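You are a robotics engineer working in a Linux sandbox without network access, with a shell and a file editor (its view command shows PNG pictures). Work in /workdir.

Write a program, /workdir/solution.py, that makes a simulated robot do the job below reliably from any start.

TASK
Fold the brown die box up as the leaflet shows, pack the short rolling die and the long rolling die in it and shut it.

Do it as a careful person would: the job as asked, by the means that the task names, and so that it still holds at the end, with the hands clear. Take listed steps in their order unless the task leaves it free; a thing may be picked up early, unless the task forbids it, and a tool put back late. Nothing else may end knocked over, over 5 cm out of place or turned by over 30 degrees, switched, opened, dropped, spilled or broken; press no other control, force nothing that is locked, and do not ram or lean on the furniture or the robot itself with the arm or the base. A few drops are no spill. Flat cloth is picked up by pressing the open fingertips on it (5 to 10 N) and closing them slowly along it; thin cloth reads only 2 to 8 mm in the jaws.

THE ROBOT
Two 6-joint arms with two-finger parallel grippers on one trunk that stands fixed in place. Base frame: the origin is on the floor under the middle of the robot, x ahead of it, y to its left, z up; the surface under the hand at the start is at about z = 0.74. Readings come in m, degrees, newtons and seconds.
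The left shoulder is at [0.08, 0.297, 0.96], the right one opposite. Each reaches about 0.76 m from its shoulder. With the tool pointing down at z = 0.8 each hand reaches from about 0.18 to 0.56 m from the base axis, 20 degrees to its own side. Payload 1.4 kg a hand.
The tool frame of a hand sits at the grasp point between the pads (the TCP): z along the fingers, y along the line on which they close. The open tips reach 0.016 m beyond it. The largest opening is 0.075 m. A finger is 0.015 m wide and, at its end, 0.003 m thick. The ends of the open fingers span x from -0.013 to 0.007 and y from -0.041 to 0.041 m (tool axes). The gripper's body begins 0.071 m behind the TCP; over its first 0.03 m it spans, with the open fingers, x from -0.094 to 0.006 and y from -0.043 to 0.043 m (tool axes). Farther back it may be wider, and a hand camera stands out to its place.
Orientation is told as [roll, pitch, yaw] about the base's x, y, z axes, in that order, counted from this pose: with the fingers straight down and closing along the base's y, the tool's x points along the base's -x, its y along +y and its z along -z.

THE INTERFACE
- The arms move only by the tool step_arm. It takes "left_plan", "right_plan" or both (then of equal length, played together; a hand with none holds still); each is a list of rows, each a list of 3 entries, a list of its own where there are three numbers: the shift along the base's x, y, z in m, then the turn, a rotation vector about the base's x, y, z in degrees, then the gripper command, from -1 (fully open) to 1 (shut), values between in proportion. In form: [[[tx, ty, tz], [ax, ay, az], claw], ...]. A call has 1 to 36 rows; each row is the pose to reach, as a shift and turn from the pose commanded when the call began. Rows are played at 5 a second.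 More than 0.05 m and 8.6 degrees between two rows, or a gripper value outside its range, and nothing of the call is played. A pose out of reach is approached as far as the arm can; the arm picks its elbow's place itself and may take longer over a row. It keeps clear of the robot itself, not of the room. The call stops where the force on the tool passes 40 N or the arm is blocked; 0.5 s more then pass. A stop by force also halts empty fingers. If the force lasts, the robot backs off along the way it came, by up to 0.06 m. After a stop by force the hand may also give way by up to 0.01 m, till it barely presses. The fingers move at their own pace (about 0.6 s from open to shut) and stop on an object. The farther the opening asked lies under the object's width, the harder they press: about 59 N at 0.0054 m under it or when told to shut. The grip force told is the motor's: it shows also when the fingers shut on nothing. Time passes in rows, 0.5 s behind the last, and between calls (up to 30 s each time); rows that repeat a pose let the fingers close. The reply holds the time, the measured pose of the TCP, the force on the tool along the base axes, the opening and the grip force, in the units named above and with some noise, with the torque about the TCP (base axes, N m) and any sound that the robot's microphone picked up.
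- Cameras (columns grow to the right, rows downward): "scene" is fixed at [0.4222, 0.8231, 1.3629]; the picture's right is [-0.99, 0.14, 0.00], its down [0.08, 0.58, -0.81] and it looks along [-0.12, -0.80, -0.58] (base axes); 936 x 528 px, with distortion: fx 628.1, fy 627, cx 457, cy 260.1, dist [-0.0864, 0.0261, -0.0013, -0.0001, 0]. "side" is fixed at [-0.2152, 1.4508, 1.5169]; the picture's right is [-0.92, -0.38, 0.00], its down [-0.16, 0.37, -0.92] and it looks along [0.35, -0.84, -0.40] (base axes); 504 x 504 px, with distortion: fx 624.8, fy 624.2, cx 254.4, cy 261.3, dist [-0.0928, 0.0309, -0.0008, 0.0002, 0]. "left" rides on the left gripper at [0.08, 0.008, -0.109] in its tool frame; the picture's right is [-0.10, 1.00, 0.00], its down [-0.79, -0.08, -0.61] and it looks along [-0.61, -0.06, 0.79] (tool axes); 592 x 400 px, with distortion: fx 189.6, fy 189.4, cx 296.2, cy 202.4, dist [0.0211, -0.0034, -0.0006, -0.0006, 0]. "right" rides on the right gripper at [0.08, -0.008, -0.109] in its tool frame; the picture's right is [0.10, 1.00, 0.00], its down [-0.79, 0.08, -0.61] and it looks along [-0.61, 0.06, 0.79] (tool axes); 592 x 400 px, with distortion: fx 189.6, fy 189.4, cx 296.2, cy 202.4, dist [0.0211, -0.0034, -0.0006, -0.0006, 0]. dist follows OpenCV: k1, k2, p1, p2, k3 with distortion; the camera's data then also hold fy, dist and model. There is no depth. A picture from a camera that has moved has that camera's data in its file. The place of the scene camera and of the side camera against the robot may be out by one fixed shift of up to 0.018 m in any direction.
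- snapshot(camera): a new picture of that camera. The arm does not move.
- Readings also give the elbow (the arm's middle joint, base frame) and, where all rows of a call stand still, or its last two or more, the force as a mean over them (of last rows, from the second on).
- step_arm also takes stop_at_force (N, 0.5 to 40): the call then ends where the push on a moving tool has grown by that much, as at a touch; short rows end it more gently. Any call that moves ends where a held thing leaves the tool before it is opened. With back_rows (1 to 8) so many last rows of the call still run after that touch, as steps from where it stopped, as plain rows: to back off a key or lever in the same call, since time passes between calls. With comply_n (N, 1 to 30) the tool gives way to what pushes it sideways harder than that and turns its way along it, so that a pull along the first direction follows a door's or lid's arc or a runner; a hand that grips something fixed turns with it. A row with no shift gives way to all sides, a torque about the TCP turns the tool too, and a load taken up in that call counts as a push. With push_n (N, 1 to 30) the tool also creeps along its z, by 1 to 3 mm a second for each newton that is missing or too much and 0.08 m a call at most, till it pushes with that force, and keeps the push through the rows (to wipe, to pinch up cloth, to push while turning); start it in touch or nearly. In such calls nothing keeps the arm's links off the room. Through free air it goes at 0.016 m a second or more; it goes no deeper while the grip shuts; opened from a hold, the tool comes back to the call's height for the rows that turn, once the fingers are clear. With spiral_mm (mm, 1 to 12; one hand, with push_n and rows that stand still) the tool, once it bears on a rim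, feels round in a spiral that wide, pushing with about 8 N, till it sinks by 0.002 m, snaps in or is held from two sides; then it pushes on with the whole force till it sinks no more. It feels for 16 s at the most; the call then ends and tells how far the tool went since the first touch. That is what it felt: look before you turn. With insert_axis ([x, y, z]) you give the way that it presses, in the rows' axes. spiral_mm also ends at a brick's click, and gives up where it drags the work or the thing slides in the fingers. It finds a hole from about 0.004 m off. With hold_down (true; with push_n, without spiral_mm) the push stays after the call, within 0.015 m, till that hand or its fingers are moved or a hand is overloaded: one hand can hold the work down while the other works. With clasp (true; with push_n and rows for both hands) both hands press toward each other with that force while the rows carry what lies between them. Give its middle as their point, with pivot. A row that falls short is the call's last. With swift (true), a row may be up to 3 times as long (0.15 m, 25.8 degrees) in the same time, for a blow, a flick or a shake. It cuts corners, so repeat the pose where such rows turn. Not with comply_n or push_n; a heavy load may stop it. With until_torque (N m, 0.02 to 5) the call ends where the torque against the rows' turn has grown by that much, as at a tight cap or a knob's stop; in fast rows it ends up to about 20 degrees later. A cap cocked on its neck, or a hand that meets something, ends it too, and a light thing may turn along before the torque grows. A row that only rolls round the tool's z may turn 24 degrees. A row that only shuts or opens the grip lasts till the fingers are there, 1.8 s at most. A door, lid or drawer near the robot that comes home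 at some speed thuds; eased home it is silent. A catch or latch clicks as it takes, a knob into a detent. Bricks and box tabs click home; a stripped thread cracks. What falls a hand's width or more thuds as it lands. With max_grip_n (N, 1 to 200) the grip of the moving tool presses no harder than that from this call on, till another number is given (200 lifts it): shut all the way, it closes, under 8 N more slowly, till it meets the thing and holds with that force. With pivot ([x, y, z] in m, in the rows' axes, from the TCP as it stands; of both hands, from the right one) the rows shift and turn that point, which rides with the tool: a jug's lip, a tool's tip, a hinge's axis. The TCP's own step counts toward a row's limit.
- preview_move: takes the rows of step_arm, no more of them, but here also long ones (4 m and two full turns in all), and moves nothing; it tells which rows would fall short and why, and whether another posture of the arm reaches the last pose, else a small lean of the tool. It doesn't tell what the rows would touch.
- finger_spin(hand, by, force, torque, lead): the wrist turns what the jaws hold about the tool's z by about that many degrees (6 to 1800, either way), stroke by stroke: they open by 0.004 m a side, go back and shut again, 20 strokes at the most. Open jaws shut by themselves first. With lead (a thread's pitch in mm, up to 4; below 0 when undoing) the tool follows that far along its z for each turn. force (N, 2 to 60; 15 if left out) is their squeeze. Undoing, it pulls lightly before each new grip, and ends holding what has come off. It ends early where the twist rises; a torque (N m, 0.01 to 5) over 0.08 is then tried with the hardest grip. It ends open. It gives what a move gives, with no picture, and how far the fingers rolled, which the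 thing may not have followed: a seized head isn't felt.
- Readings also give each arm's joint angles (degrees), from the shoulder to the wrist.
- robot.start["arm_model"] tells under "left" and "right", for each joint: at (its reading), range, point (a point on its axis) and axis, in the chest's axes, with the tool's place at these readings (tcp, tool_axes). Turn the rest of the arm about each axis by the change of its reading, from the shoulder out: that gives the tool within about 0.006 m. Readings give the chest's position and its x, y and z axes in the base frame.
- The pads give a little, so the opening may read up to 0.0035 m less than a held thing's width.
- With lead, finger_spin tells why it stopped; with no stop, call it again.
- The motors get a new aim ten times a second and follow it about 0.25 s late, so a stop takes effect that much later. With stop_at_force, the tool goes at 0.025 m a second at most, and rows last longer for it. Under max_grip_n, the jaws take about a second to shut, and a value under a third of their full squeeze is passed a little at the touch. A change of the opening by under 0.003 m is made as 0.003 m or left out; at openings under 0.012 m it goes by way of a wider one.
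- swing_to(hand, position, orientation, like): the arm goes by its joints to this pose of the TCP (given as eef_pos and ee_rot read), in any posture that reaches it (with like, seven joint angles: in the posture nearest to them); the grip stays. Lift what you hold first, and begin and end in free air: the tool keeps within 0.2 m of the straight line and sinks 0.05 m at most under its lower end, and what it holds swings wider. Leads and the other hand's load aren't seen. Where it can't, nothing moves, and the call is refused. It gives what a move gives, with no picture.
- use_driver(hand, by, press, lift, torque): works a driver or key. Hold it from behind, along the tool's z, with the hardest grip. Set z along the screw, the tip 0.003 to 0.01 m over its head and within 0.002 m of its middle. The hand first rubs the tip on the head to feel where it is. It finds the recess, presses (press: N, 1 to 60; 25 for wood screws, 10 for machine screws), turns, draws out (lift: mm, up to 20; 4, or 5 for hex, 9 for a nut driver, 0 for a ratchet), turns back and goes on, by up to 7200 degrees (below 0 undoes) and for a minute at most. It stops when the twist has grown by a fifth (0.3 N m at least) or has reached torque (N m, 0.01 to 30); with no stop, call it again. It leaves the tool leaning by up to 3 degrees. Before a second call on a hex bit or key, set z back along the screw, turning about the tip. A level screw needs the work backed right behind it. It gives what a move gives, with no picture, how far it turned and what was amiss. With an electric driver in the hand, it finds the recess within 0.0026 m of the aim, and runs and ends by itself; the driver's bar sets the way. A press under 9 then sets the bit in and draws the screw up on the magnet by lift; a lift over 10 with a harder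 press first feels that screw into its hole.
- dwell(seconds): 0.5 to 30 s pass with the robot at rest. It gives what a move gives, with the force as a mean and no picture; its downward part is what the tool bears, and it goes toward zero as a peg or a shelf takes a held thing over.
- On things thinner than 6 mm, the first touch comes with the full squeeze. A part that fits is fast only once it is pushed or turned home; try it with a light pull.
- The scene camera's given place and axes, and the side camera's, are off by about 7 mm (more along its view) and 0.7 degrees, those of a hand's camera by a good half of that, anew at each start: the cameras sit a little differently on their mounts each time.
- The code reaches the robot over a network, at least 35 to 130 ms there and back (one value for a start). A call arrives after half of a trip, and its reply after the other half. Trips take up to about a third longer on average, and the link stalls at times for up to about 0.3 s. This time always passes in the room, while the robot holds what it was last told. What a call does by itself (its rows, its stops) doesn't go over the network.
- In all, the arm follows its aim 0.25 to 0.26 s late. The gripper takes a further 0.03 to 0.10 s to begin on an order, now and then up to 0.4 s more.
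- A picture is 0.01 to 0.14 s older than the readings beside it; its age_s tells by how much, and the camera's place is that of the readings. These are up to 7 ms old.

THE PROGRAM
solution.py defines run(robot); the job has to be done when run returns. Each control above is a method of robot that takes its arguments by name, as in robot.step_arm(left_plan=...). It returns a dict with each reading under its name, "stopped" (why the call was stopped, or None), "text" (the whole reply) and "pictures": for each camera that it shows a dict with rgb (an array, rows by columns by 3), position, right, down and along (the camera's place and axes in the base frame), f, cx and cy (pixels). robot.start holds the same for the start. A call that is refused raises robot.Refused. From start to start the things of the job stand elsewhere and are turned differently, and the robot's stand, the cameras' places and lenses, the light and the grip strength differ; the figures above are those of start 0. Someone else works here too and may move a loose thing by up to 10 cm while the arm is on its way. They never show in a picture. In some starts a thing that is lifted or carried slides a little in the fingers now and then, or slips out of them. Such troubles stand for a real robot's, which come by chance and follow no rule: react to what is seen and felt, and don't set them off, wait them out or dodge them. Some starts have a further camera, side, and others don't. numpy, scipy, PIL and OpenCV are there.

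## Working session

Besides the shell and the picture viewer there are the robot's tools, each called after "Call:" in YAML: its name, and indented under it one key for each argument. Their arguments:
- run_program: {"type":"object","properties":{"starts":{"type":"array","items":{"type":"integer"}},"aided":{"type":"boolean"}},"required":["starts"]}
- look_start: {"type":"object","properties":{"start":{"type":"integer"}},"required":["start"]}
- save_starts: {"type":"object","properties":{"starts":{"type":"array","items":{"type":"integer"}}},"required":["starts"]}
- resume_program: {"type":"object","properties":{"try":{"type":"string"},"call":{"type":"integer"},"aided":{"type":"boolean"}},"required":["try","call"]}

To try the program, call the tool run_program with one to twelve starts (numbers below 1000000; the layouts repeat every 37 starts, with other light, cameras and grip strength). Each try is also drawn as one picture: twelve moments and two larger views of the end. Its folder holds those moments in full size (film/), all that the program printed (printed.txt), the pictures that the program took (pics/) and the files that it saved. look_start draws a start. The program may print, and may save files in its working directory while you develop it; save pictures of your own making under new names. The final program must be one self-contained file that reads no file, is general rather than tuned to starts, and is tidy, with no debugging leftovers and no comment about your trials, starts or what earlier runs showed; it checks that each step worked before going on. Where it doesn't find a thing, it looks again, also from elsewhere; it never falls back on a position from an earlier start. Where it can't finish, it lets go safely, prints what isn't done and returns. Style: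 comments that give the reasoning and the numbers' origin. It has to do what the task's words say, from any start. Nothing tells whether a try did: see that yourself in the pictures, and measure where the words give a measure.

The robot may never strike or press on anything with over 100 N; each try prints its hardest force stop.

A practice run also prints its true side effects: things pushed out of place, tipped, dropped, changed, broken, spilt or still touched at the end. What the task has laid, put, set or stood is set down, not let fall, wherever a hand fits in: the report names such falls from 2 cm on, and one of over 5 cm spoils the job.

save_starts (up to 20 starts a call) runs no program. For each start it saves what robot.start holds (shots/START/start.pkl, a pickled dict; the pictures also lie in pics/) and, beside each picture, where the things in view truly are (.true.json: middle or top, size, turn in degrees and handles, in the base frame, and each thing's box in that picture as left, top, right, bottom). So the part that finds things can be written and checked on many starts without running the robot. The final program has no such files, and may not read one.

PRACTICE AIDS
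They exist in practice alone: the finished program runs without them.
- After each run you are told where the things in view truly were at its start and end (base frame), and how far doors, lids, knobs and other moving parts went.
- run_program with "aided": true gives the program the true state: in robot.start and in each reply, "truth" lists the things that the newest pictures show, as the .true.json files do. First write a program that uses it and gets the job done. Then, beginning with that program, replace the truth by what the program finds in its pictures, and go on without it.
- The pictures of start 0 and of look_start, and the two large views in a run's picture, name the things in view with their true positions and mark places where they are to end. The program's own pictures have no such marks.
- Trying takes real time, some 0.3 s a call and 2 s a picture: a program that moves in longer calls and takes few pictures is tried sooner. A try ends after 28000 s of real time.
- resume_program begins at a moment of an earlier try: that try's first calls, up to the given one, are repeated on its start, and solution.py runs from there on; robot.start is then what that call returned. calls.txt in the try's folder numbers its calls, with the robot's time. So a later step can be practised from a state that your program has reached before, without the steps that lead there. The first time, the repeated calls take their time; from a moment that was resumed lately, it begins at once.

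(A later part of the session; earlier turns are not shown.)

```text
truly, parts that move: brown die box left back ear turns from 90 (shut) to 0 (open) degrees: 0 at the start, -11.9 to 0.1 on the way, -1.1 at the end; brown die box left lid wing turns from 90 (shut) to 0 (open) degrees: 0 at the start, 0 to 0.4 on the way, 0.3 at the end; brown die box left side turns from 90 (shut) to 0 (open) degrees: -0 at the start, -0 to 140.4 on the way, 88.9 at the end; brown die box back wall turns from 90 (shut) to 0 (open) degrees: -0 at the start, -0.6 to 0.4 on the way, 0.3 at the end; brown die box lid turns from 90 (shut) to 0 (open) degrees: -0 at the start, -0.1 to 0.1 on the way, -0.1 at the end; brown die box left front ear turns from 90 (shut) to 0 (open) degrees: -0 at the start, -11.9 to 150.9 on the way, 89.6 at the end; brown die box lid flap turns from 90 (shut) to 0 (open) degrees: -0 at the start, -0 to -0 on the way, -0 at the end; brown die box front wall turns from 90 (shut) to 0 (open) degrees: -0 at the start, -0 to 90.6 on the way, 89.5 at the end

start 57: the program ran to its end; ended at 480 s after 208 calls; force stops 0; side effects: die box is still touched; picture: runs/068_start57/film.png
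truly, at the start (base frame, m): brown die box middle [0.469, -0.079, 0.741], turned -109.0 degrees; short rolling die middle [0.556, 0.139, 0.748], turned 37.0 degrees; brown die box inside top [0.47, -0.08, 0.743], turned -109.0 degrees; long rolling die middle [0.566, -0.327, 0.748], turned -11.0 degrees
truly, at the end (base frame, m): brown die box middle [0.391, -0.009, 0.741], turned 0.0 degrees; short rolling die middle [0.339, 0.437, 0.748], turned 0.0 degrees; brown die box inside top [0.391, -0.007, 0.743], turned 0.0 degrees; long rolling die middle [0.566, -0.327, 0.748], turned -11.0 degrees; brown die box wall top middle [0.391, -0.062, 0.795], turned to 80.8 degrees (shut 90.0, open 0.0); brown die box back wall middle [0.391, 0.074, 0.741], turned to 0.3 degrees (shut 90.0, open 0.0); brown die box inner wall middle [0.391, -0.058, 0.769], turned to 98.4 degrees (shut 90.0, open 0.0); brown die box front wall middle [0.391, -0.066, 0.768], turned to 89.5 degrees (shut 90.0, open 0.0); brown die box left front ear middle [0.343, -0.062, 0.769], turned to 89.6 degrees (shut 90.0, open 0.0); brown die box left back ear middle [0.313, 0.074, 0.768], turned to -0.9 degrees (shut 90.0, open 0.0); brown die box left side middle [0.314, -0.009, 0.768], turned to 88.8 degrees (shut 90.0, open 0.0); brown die box right front ear middle [0.439, -0.062, 0.769], turned to 89.6 degrees (shut 90.0, open 0.0); brown die box right back ear middle [0.468, 0.074, 0.768], turned to -0.9 degrees (shut 90.0, open 0.0); brown die box right side middle [0.468, -0.009, 0.768], turned to 88.8 degrees (shut 90.0, open 0.0); brown die box lid middle [0.39, 0.152, 0.742], turned to -0.2 degrees (shut 90.0, open 0.0); brown die box left lid wing middle [0.3, 0.155, 0.742], turned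 to 0.1 degrees (shut 90.0, open 0.0)
truly, parts that move: brown die box right front ear turns from 90 (shut) to 0 (open) degrees: -0 at the start, -9.5 to 153.1 on the way, 89.6 at the end; brown die box right side turns from 90 (shut) to 0 (open) degrees: -0 at the start, -0 to 139.2 on the way, 88.8 at the end; brown die box right back ear turns from 90 (shut) to 0 (open) degrees: 0 at the start, -9.4 to 0.7 on the way, -0.9 at the end; brown die box front wall turns from 90 (shut) to 0 (open) degrees: -0 at the start, -0 to 91.6 on the way, 89.5 at the end; brown die box wall top turns from 90 (shut) to 0 (open) degrees: -0 at the start, -0 to 99.6 on the way, 80.8 at the end; brown die box inner wall turns from 90 (shut) to 0 (open) degrees: -0 at the start, -6.9 to 111 on the way, 98.4 at the end; brown die box right lid wing turns from 90 (shut) to 0 (open) degrees: 0 at the start, 0 to 0 on the way, 0 at the end; brown die box left front ear turns from 90 (shut) to 0 (open) degrees: -0 at the start, -9.9 to 153.7 on the way, 89.6 at the end

start 60: the program ran to its end; ended at 514 s after 221 calls; force stops 0; side effects: die box is still touched; picture: runs/068_start60/film.png
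truly, at the start (base frame, m): brown die box middle [0.44, -0.024, 0.741], turned -16.0 degrees; short rolling die middle [0.401, 0.247, 0.748], turned -36.0 degrees; brown die box inside top [0.441, -0.023, 0.743], turned -16.0 degrees; long rolling die middle [0.634, -0.219, 0.748], turned -160.0 degrees; brown die box left lid wing middle [0.399, 0.159, 0.741], turned to 0.0 degrees (shut 90.0, open 0.0); brown die box left back ear middle [0.364, 0.084, 0.741], turned to 0.0 degrees (shut 90.0, open 0.0); brown die box lid middle [0.485, 0.131, 0.741], turned to -0.0 degrees (shut 90.0, open 0.0); brown die box back wall middle [0.463, 0.056, 0.741], turned to -0.0 degrees (shut 90.0, open 0.0); brown die box lid flap middle [0.505, 0.201, 0.741], turned to -0.0 degrees (shut 90.0, open 0.0); brown die box left side middle [0.341, 0.005, 0.741], turned to -0.0 degrees (shut 90.0, open 0.0); brown die box right lid wing middle [0.573, 0.108, 0.741], turned to 0.0 degrees (shut 90.0, open 0.0); brown die box left front ear middle [0.318, -0.075, 0.741], turned to -0.0 degrees (shut 90.0, open 0.0); brown die box right back ear middle [0.562, 0.027, 0.741], turned to 0.0 degrees (shut 90.0, open 0.0); brown die box front wall middle [0.417, -0.104, 0.741], turned to -0.0 degrees (shut 90.0, open 0.0); brown die box right side middle [0.539, -0.053, 0.741], turned to -0.0 degrees (shut 90.0, open 0.0); brown die box wall top middle [0.409, -0.133, 0.741], turned to -0.0 degrees (shut 90.0, open 0.0)
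truly, at the end (base frame, m): brown die box middle [0.393, -0.007, 0.741], turned 0.0 degrees; short rolling die middle [0.344, 0.432, 0.748], turned -1.0 degrees; brown die box inside top [0.393, -0.006, 0.743], turned 0.0 degrees; long rolling die middle [0.634, -0.219, 0.748], turned -160.0 degrees; brown die box wall top middle [0.393, -0.061, 0.795], turned to 81.8 degrees (shut 90.0, open 0.0); brown die box back wall middle [0.393, 0.076, 0.742], turned to 0.3 degrees (shut 90.0, open 0.0); brown die box inner wall middle [0.393, -0.057, 0.769], turned to 97.3 degrees (shut 90.0, open 0.0); brown die box front wall middle [0.394, -0.064, 0.768], turned to 89.5 degrees (shut 90.0, open 0.0); brown die box left front ear middle [0.346, -0.061, 0.769], turned to 89.6 degrees (shut 90.0, open 0.0); brown die box left back ear middle [0.315, 0.075, 0.768], turned to -0.9 degrees (shut 90.0, open 0.0); brown die box left side middle [0.316, -0.008, 0.768], turned to 88.8 degrees (shut 90.0, open 0.0); brown die box right front ear middle [0.441, -0.061, 0.769], turned to 89.6 degrees (shut 90.0, open 0.0); brown die box right back ear middle [0.47, 0.076, 0.768], turned to -0.9 degrees (shut 90.0, open 0.0); brown die box right side middle [0.47, -0.007, 0.768], turned to 88.8 degrees (shut 90.0, open 0.0); brown die box lid middle [0.392, 0.154, 0.742], turned to -0.2 degrees (shut 90.0, open 0.0); brown die box left lid wing middle [0.301, 0.156, 0.742], turned to 0.1 degrees (shut 90.0, open 0.0)
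truly, parts that move: brown die box left lid wing turns from 90 (shut) to 0 (open) degrees: 0 at the start, 0 to 0.1 on the way, 0.1 at the end; brown die box left back ear turns from 90 (shut) to 0 (open) degrees: 0 at the start, -10.3 to 0.2 on the way, -0.9 at the end; brown die box lid turns from 90 (shut) to 0 (open) degrees: -0 at the start, -0.2 to 0.1 on the way, -0.2 at the end; brown die box back wall turns from 90 (shut) to 0 (open) degrees: -0 at the start, -0.5 to 0.3 on the way, 0.3 at the end; brown die box lid flap turns from 90 (shut) to 0 (open) degrees: -0 at the start, -0 to -0 on the way, -0 at the end; brown die box left side turns from 90 (shut) to 0 (open) degrees: -0 at the start, -0 to 139.7 on the way, 88.8 at the end; brown die box right lid wing turns from 90 (shut) to 0 (open) degrees: 0 at the start, 0 to 0.1 on the way, 0.1 at the end; brown die box left front ear turns from 90 (shut) to 0 (open) degrees: -0 at the start, -10.4 to 149.6 on the way, 89.6 at the end

start 6: the program ran to its end; ended at 569 s after 247 calls; force stops 1, the hardest at 40 N; side effects: die box is still touched; picture: runs/068_start6/film.png
truly, at the start (base frame, m): brown die box middle [0.493, 0.129, 0.741], turned -37.0 degrees; short rolling die middle [0.63, 0.411, 0.748], turned 35.0 degrees; brown die box inside top [0.494, 0.13, 0.743], turned -37.0 degrees; long rolling die middle [0.581, -0.168, 0.748], turned 84.0 degrees; brown die box left lid wing middle [0.52, 0.314, 0.741], turned to 0.0 degrees (shut 90.0, open 0.0); brown die box left back ear middle [0.461, 0.257, 0.741], turned to 0.0 degrees (shut 90.0, open 0.0)
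truly, at the end (base frame, m): brown die box middle [0.392, -0.006, 0.741], turned 0.0 degrees; short rolling die middle [0.394, 0.431, 0.748], turned 0.0 degrees; brown die box inside top [0.392, -0.004, 0.743], turned 0.0 degrees; long rolling die middle [0.4, -0.42, 0.748], turned 180.0 degrees; brown die box wall top middle [0.392, -0.059, 0.795], turned to 80.5 degrees (shut 90.0, open 0.0); brown die box back wall middle [0.392, 0.078, 0.742], turned to 0.3 degrees (shut 90.0, open 0.0); brown die box inner wall middle [0.392, -0.055, 0.769], turned to 98.6 degrees (shut 90.0, open 0.0); brown die box front wall middle [0.392, -0.063, 0.768], turned to 89.5 degrees (shut 90.0, open 0.0); brown die box left front ear middle [0.345, -0.059, 0.769], turned to 89.6 degrees (shut 90.0, open 0.0); brown die box left back ear middle [0.315, 0.077, 0.768], turned to -0.8 degrees (shut 90.0, open 0.0); brown die box left side middle [0.315, -0.006, 0.768], turned to 88.7 degrees (shut 90.0, open 0.0); brown die box right front ear middle [0.44, -0.059, 0.769], turned to 89.6 degrees (shut 90.0, open 0.0); brown die box right back ear middle [0.47, 0.077, 0.768], turned to -1.1 degrees (shut 90.0, open 0.0); brown die box right side middle [0.469, -0.006, 0.768], turned to 88.7 degrees (shut 90.0, open 0.0); brown die box lid middle [0.392, 0.156, 0.742], turned to -0.0 degrees (shut 90.0, open 0.0); brown die box left lid wing middle [0.302, 0.158, 0.742], turned to 0.1 degrees (shut 90.0, open 0.0)
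truly, parts that move: brown die box left lid wing turns from 90 (shut) to 0 (open) degrees: 0 at the start, 0 to 0.1 on the way, 0.1 at the end; brown die box left back ear turns from 90 (shut) to 0 (open) degrees: 0 at the start, -10 to 0.3 on the way, -0.8 at the end; brown die box left side turns from 90 (shut) to 0 (open) degrees: -0 at the start, -0 to 139.5 on the way, 88.7 at the end; brown die box left front ear turns from 90 (shut) to 0 (open) degrees: -0 at the start, -10 to 149.6 on the way, 89.6 at the end; brown die box back wall turns from 90 (shut) to 0 (open) degrees: -0 at the start, -0.5 to 0.3 on the way, 0.3 at the end; brown die box lid turns from 90 (shut) to 0 (open) degrees: -0 at the start, -0.2 to 0.2 on the way, -0 at the end; brown die box front wall turns from 90 (shut) to 0 (open) degrees: -0 at the start, -0.1 to 89.8 on the way, 89.5 at the end; brown die box wall top turns from 90 (shut) to 0 (open) degrees: -0 at the start, -0 to 110.8 on the way, 80.5 at the end
Could not raise and lock the front wall: stopped in row 1 (right hand): the force on the tool passed its limit at 40 N (the readings are from after the stop); the commanded pose is now the measured one.

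start 9: the program ran to its end; ended at 515 s after 222 calls; force stops 0; side effects: die box is still touched; picture: runs/068_start9/film.png
truly, at the start (base frame, m): brown die box middle [0.496, 0.068, 0.741], turned -57.0 degrees; short rolling die middle [0.251, 0.085, 0.748], turned -126.0 degrees; brown die box inside top [0.497, 0.069, 0.743], turned -57.0 degrees; long rolling die middle [0.301, -0.196, 0.748], turned 107.0 degrees; brown die box left front ear middle [0.37, 0.109, 0.741], turned to -0.0 degrees (shut 90.0, open 0.0); brown die box left side middle [0.439, 0.154, 0.741], turned to -0.0 degrees (shut 90.0, open 0.0); brown die box wall top middle [0.401, 0.006, 0.741], turned to -0.0 degrees (shut 90.0, open 0.0); brown die box inner wall middle [0.377, -0.01, 0.741], turned to -0.0 degrees (shut 90.0, open 0.0); brown die box front wall middle [0.426, 0.022, 0.741], turned to -0.0 degrees (shut 90.0, open 0.0); brown die box left back ear middle [0.508, 0.2, 0.741], turned to 0.0 degrees (shut 90.0, open 0.0); brown die box right front ear middle [0.484, -0.063, 0.741], turned to -0.0 degrees (shut 90.0, open 0.0); brown die box back wall middle [0.565, 0.114, 0.741], turned to -0.0 degrees (shut 90.0, open 0.0); brown die box right side middle [0.553, -0.018, 0.741], turned to -0.0 degrees (shut 90.0, open 0.0); brown die box left lid wing middle [0.583, 0.234, 0.741], turned to 0.0 degrees (shut 90.0, open 0.0); brown die box right back ear middle [0.621, 0.028, 0.741], turned to 0.0 degrees (shut 90.0, open 0.0); brown die box lid middle [0.631, 0.157, 0.741], turned to -0.0 degrees (shut 90.0, open 0.0)
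truly, at the end (base frame, m): brown die box middle [0.387, -0.004, 0.741], turned -1.0 degrees; short rolling die middle [0.345, 0.438, 0.748], turned 179.0 degrees; brown die box inside top [0.388, -0.002, 0.743], turned -1.0 degrees; long rolling die middle [0.336, -0.412, 0.748], turned 0.0 degrees; brown die box wall top middle [0.386, -0.057, 0.795], turned to 86.7 degrees (shut 90.0, open 0.0); brown die box back wall middle [0.389, 0.079, 0.741], turned to 0.3 degrees (shut 90.0, open 0.0); brown die box inner wall middle [0.386, -0.054, 0.769], turned to 92.5 degrees (shut 90.0, open 0.0); brown die box front wall middle [0.386, -0.061, 0.768], turned to 89.5 degrees (shut 90.0, open 0.0); brown die box left back ear middle [0.312, 0.08, 0.768], turned to -0.9 degrees (shut 90.0, open 0.0); brown die box left front ear middle [0.339, -0.056, 0.768], turned to 89.6 degrees (shut 90.0, open 0.0); brown die box left side middle [0.311, -0.002, 0.768], turned to 89.1 degrees (shut 90.0, open 0.0); brown die box right front ear middle [0.434, -0.058, 0.768], turned to 89.6 degrees (shut 90.0, open 0.0); brown die box right back ear middle [0.467, 0.077, 0.768], turned to -1.1 degrees (shut 90.0, open 0.0); brown die box right side middle [0.464, -0.006, 0.768], turned to 89.1 degrees (shut 90.0, open 0.0); brown die box lid middle [0.391, 0.157, 0.742], turned to -0.1 degrees (shut 90.0, open 0.0); brown die box left lid wing middle [0.3, 0.162, 0.742], turned to 0.1 degrees (shut 90.0, open 0.0)
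truly, parts that move: brown die box left front ear turns from 90 (shut) to 0 (open) degrees: -0 at the start, -11.7 to 154.8 on the way, 89.6 at the end; brown die box left side turns from 90 (shut) to 0 (open) degrees: -0 at the start, -0 to 140.3 on the way, 89.1 at the end; brown die box wall top turns from 90 (shut) to 0 (open) degrees: -0 at the start, -0 to 98.1 on the way, 86.7 at the end; brown die box inner wall turns from 90 (shut) to 0 (open) degrees: -0 at the start, -3.1 to 111.1 on the way, 92.5 at the end; brown die box front wall turns from 90 (shut) to 0 (open) degrees: -0 at the start, -0 to 90.5 on the way, 89.5 at the end; brown die box left back ear turns from 90 (shut) to 0 (open) degrees: 0 at the start, -11.7 to 0.5 on the way, -0.9 at the end; brown die box right front ear turns from 90 (shut) to 0 (open) degrees: -0 at the start, -11.4 to 154 on the way, 89.6 at the end; brown die box back wall turns from 90 (shut) to 0 (open) degrees: -0 at the start, -0.2 to 0.3 on the way, 0.3 at the end

start 5: the program ran to its end; ended at 535 s after 232 calls; force stops 0; side effects: die box is still touched; picture: runs/068_start5/film.png
truly, at the start (base frame, m): brown die box middle [0.402, -0.012, 0.741], turned 156.0 degrees; short rolling die middle [0.33, 0.218, 0.748], turned -132.0 degrees; brown die box inside top [0.401, -0.013, 0.743], turned 156.0 degrees; long rolling die middle [0.344, -0.31, 0.748], turned 36.0 degrees; brown die box right front ear middle [0.341, 0.106, 0.741], turned to -0.0 degrees (shut 90.0, open 0.0); brown die box right side middle [0.308, 0.03, 0.741], turned to -0.0 degrees (shut 90.0, open 0.0); brown die box front wall middle [0.436, 0.064, 0.741], turned to -0.0 degrees (shut 90.0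, open 0.0); brown die box wall top middle [0.448, 0.092, 0.741], turned to -0.0 degrees (shut 90.0, open 0.0); brown die box inner wall middle [0.46, 0.119, 0.741], turned to -0.0 degrees (shut 90.0, open 0.0); brown die box right back ear middle [0.274, -0.045, 0.741], turned to 0.0 degrees (shut 90.0, open 0.0); brown die box back wall middle [0.368, -0.088, 0.741], turned to -0.0 degrees (shut 90.0, open 0.0); brown die box right lid wing middle [0.252, -0.124, 0.741], turned to 0.0 degrees (shut 90.0, open 0.0); brown die box left front ear middle [0.53, 0.022, 0.741], turned to -0.0 degrees (shut 90.0, open 0.0); brown die box lid middle [0.336, -0.159, 0.741], turned to -0.0 degrees (shut 90.0, open 0.0); brown die box left side middle [0.496, -0.054, 0.741], turned to -0.0 degrees (shut 90.0, open 0.0); brown die box lid flap middle [0.306, -0.226, 0.741], turned to -0.0 degrees (shut 90.0, open 0.0)
truly, at the end (base frame, m): brown die box middle [0.393, -0.004, 0.741], turned 0.0 degrees; short rolling die middle [0.346, 0.433, 0.748], turned -180.0 degrees; brown die box inside top [0.393, -0.002, 0.743], turned 0.0 degrees; long rolling die middle [0.341, -0.412, 0.748], turned -1.0 degrees; brown die box wall top middle [0.392, -0.057, 0.795], turned to 80.0 degrees (shut 90.0, open 0.0); brown die box back wall middle [0.393, 0.079, 0.742], turned to 0.3 degrees (shut 90.0, open 0.0); brown die box inner wall middle [0.392, -0.054, 0.769], turned to 99.1 degrees (shut 90.0, open 0.0); brown die box front wall middle [0.392, -0.061, 0.768], turned to 89.5 degrees (shut 90.0, open 0.0); brown die box left front ear middle [0.345, -0.057, 0.769], turned to 89.6 degrees (shut 90.0, open 0.0); brown die box left side middle [0.316, -0.003, 0.768], turned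 to 88.7 degrees (shut 90.0, open 0.0); brown die box left back ear middle [0.316, 0.079, 0.768], turned to -1.0 degrees (shut 90.0, open 0.0); brown die box right front ear middle [0.44, -0.058, 0.769], turned to 89.7 degrees (shut 90.0, open 0.0); brown die box right side middle [0.47, -0.004, 0.768], turned to 88.7 degrees (shut 90.0, open 0.0); brown die box right back ear middle [0.471, 0.078, 0.768], turned to -1.0 degrees (shut 90.0, open 0.0); brown die box lid middle [0.394, 0.157, 0.742], turned to -0.2 degrees (shut 90.0, open 0.0); brown die box left lid wing middle [0.303, 0.161, 0.742], turned to 0.1 degrees (shut 90.0, open 0.0)
truly, parts that move: brown die box right front ear turns from 90 (shut) to 0 (open) degrees: -0 at the start, -12.3 to 152.5 on the way, 89.7 at the end; brown die box right side turns from 90 (shut) to 0 (open) degrees: -0 at the start, -0 to 140.6 on the way, 88.7 at the end; brown die box front wall turns from 90 (shut) to 0 (open) degrees: -0 at the start, -0 to 90 on the way, 89.5 at the end; brown die box wall top turns from 90 (shut) to 0 (open) degrees: -0 at the start, -0 to 97.8 on the way, 80 at the end; brown die box inner wall turns from 90 (shut) to 0 (open) degrees: -0 at the start, -4.1 to 111.1 on the way, 99.1 at the end; brown die box right back ear turns from 90 (shut) to 0 (open) degrees: 0 at the start, -12.3 to 0.1 on the way, -1 at the end; brown die box back wall turns from 90 (shut) to 0 (open) degrees: -0 at the start, -0.2 to 0.3 on the way, 0.3 at the end; brown die box right lid wing turns from 90 (shut) to 0 (open) degrees: 0 at the start, 0 to 0.1 on the way, 0.1 at the end

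start 143: the program ran to its end; ended at 562 s after 239 calls; force stops 0; side effects: none; picture: runs/068_start143/film.png
truly, at the start (base frame, m): brown die box middle [0.405, -0.054, 0.741], turned -18.0 degrees; short rolling die middle [0.283, 0.232, 0.748], turned 125.0 degrees; brown die box inside top [0.405, -0.052, 0.743], turned -18.0 degrees; long rolling die middle [0.245, -0.245, 0.748], turned -51.0 degrees; brown die box left front ear middle [0.281, -0.1, 0.741], turned to -0.0 degrees (shut 90.0, open 0.0); brown die box left lid wing middle [0.369, 0.13, 0.741], turned to 0.0 degrees (shut 90.0, open 0.0); brown die box left back ear middle [0.332, 0.057, 0.741], turned to 0.0 degrees (shut 90.0, open 0.0); brown die box wall top middle [0.37, -0.161, 0.741], turned to -0.0 degrees (shut 90.0, open 0.0); brown die box front wall middle [0.379, -0.133, 0.741], turned to -0.0 degrees (shut 90.0, open 0.0); brown die box inner wall middle [0.36, -0.189, 0.741], turned to -0.0 degrees (shut 90.0, open 0.0); brown die box left side middle [0.306, -0.022, 0.741], turned to -0.0 degrees (shut 90.0, open 0.0); brown die box lid middle [0.454, 0.1, 0.741], turned to -0.0 degrees (shut 90.0, open 0.0); brown die box back wall middle [0.43, 0.026, 0.741], turned to -0.0 degrees (shut 90.0, open 0.0); brown die box lid flap middle [0.477, 0.17, 0.741], turned to -0.0 degrees (shut 90.0, open 0.0); brown die box right front ear middle [0.477, -0.164, 0.741], turned to -0.0 degrees (shut 90.0, open 0.0); brown die box right side middle [0.503, -0.085, 0.741], turned to -0.0 degrees (shut 90.0, open 0.0)
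truly, at the end (base frame, m): brown die box middle [0.391, -0.006, 0.741], turned 0.0 degrees; short rolling die middle [0.345, 0.432, 0.748], turned 180.0 degrees; brown die box inside top [0.391, -0.004, 0.743], turned 0.0 degrees; long rolling die middle [0.345, -0.414, 0.748], turned 0.0 degrees; brown die box lid flap middle [0.393, 0.229, 0.742], turned to -0.0 degrees (shut 90.0, open 0.0); brown die box left lid wing middle [0.302, 0.159, 0.742], turned to 0.2 degrees (shut 90.0, open 0.0); brown die box lid middle [0.393, 0.155, 0.742], turned to -0.0 degrees (shut 90.0, open 0.0); brown die box left back ear middle [0.315, 0.077, 0.768], turned to -0.8 degrees (shut 90.0, open 0.0); brown die box right lid wing middle [0.483, 0.157, 0.742], turned to 0.0 degrees (shut 90.0, open 0.0); brown die box wall top middle [0.391, -0.059, 0.795], turned to 85.7 degrees (shut 90.0, open 0.0); brown die box left front ear middle [0.343, -0.059, 0.769], turned to 89.6 degrees (shut 90.0, open 0.0); brown die box front wall middle [0.391, -0.063, 0.768], turned to 89.5 degrees (shut 90.0, open 0.0); brown die box back wall middle [0.392, 0.077, 0.742], turned to 0.0 degrees (shut 90.0, open 0.0); brown die box inner wall middle [0.391, -0.056, 0.769], turned to 93.5 degrees (shut 90.0, open 0.0); brown die box right back ear middle [0.469, 0.076, 0.768], turned to -0.9 degrees (shut 90.0, open 0.0); brown die box right front ear middle [0.439, -0.06, 0.769], turned to 89.6 degrees (shut 90.0, open 0.0)
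truly, parts that move: brown die box left front ear turns from 90 (shut) to 0 (open) degrees: -0 at the start, -5.9 to 153.3 on the way, 89.6 at the end; brown die box left lid wing turns from 90 (shut) to 0 (open) degrees: 0 at the start, 0 to 0.2 on the way, 0.2 at the end; brown die box left back ear turns from 90 (shut) to 0 (open) degrees: 0 at the start, -5.8 to 0.2 on the way, -0.8 at the end; brown die box wall top turns from 90 (shut) to 0 (open) degrees: -0 at the start, -0 to 101.7 on the way, 85.7 at the end; brown die box front wall turns from 90 (shut) to 0 (open) degrees: -0 at the start, -0 to 90.5 on the way, 89.5 at the end; brown die box inner wall turns from 90 (shut) to 0 (open) degrees: -0 at the start, -4.6 to 110.7 on the way, 93.5 at the end; brown die box left side turns from 90 (shut) to 0 (open) degrees: -0 at the start, -0 to 137.5 on the way, 89 at the end; brown die box lid turns from 90 (shut) to 0 (open) degrees: -0 at the start, -0.1 to 0.1 on the way, -0 at the end
```

```bash
cd /workdir && cat jam.py && diff -r src old/src_067; sed -n '/^# 9/,$p' runs/068_start6/log.txt
```

```text
import glob,sys,pickle,re,numpy as np,mk
for d in sorted(x for g in sys.argv[1:] for x in glob.glob('runs/'+g+'*')):
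    try: _,o=mk.recs(d[5:])
    except Exception: continue
    out=[d[5:].replace('start','')]; A=lambda e,k:e['th']['brown die box '+k]['now']; k=0
    for i,e in enumerate(o):
        t=e['tag']
        if t.startswith('roll_front'):
            r=e['r']
            if t[-2:]=='27':
                p=[x for x in o[:i] if x['tag'].startswith('curl')][-1] if any(x['tag'].startswith('curl') for x in o[:i]) else o[i-1]
                out.append('\n   '*(k>0)+'pre S%.0f,%.0f E%.0f,%.0f T%.0f I%.0f'%(A(p,'left side'),A(p,'right side'),A(p,'left front ear'),A(p,'right front ear'),A(p,'wall top'),A(p,'inner wall'))); k+=1
            out.append('|%s S%.0f E%.0f,%.0f %.1f/%.0f/%.0f z%.0f'%(t[-2:],A(e,'left side')/2+A(e,'right side')/2,A(e,'left front ear'),A(e,'right front ear'),A(e,'front wall'),A(e,'wall top'),A(e,'inner wall'),r['right_wrist_force'][2]))
    if k: print(*[x for x in out if not x.startswith('|35')])
diff -r src/70_fold.py old/src_067/70_fold.py
202c202
<             force = 0, np.interp(curl, [60, 100], [1.5, 0.3]), -np.interp(curl, [55, 70, 90, 120, 140], [0, 5, 8, 8, 5])
---
>             force = 0, np.interp(curl, [60, 100], [2.5, 1.5]), -np.interp(curl, [55, 70, 90, 120, 140], [0, 5, 8, 8, 5])
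211,213c211,212
<         # The wall is kept just short of upright, or it would push the ears' corners far in under the inner wall.
<         sweep = [behind(a, 44, np.interp(a, [60, 84], [40, 56]), np.interp(a, [20, 50], gaps),
<                         np.interp(a - low, [4, 29], [0, 4])) for a in np.linspace(low, 84, 12)]
---
>         sweep = [behind(a, 44, np.interp(a, [60, 87], [40, 56]), np.interp(a, [20, 50], gaps),
>                         np.interp(a - low, [4, 29], [0, 4])) for a in np.linspace(low, 87, 12)]
# 9 raise and lock the front wall t=440
188 travel:2 
   look 151/3 
191 travel:2 
   look 199/5 x+3
194 hold_tray:7 
195 press:1 l-1,-3,6 @=392,-4,0,90,0
196 curl_front:29 r-4,0,-1 
197 clamp:3 g2.0 F=7 T=22 I=6
198 lift:2 g2.0 F=54 T=9 I=-3
199 lift:3 
200 lift:5 F=28 T=13 I=0
201 curl_front:32 
202 curl_front:33 
203 clamp:3 g2.3 T=11 I=-2
204 curl_front:35 r2,-1,5 g2.3 F=0 T=111 I=5
205 curl_front:37 
206 curl_front:38 g2.3 T=68 I=2
207 lift:2 r1,-1,4 g2.3 F=53 T=58 I=0
208 lift:3 
209 lift:5 F=27 T=64
210 curl_front:40 
   curled =90 Lb=-1 Rb=-1 F=27 T=64 I=0 B=0 Lid=0 Lw=0 Rw=0 
213 roll_front:28 Lf=93 F=84 T=58
214 roll_front:30 r0,-5,14 g53.4 Ls=85 Rs=86 Lf=100 Rf=97 F=86 T=79 I=8
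      at ('r', [-5, -41, 49], 53)
215 roll_front:30 r0,-6,7 Ls=92 Rs=91 T=92 I=16
      at ('r', [-5, -42, 43], 48)
216 roll_front:35 r0,-6,7 
217 roll_front:35 r0,-5,7 Lf=98 I=19
218 roll_front:35 r0,-6,6 T=89 I=23
219 roll_front:35 r0,-6,4 Lf=96 Rf=95 T=87 I=30
220 roll_front:35 r-4,-7,-19 Ls=90 Lf=90 Rf=90 F=88 T=96 I=39 @=391,-16,0,90,0 row 1 (right hand): the force on the tool passed its limit at 40 N (the readings are from after the stop)
!! Could not raise and lock the front wall: stopped in row 1 (right hand): the force on the tool passed its limit at 40 N (the readings are from after the stop); the commanded pose is now the measured one.
221 free:8 Ls=83 Rs=82 Lf=88 F=54 T=65 I=24 @=391,-5,1,90,0
222 free:10 r-4,-3,-2 F=49
223 travel:2 
224 regain:3 
225 travel:2 
226 rest:4 
227 release:4 
228 travel:2 
229 regain:3 
230 travel:2 
231 rest:4 
# 9 raise and lock the front wall t=532
232 travel:2 
   look 217/5*214/6*214/6*217/5*215/6*214/6*214/6 T+14 I-16
235 travel:2 
   look 197/3 T+14 I-16
238 hold_tray:7 l-3,1,-4 
239 press:1 l-2,-3,6 
240 roll_front:28 Lf=94 Rf=96 F=86 T=59
241 roll_front:30 r-1,-5,15 g51.1 Lf=92 F=79 T=64 I=32
      at ('r', [-6, -41, 50], 51)
242 roll_front:30 Ls=91 Rs=92 F=82 T=73 I=48
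      at ('r', [-6, -38, 37], 48)
243 roll_front:36 r-4,1,-10 Rs=90 Lf=90 Rf=90 F=89 T=96 I=54
244 lock_front:12 r-2,5,3 g8.6 Ls=88 Rs=88 T=73 I=108
245 lock_front:14 
246 ease:2 T=80 I=99 heard: click, click
247 lock_front:28 
END [] Ls=89 Rs=89 Lf=90 Rf=90 Lb=-1 Rb=-1 F=90 T=80 I=99 B=0 Lid=0 Lw=0 Rw=0 Fl=0 @=392,-6,0,90,0 short=394,431,0,0,0 long=400,-420,0,0,0
```

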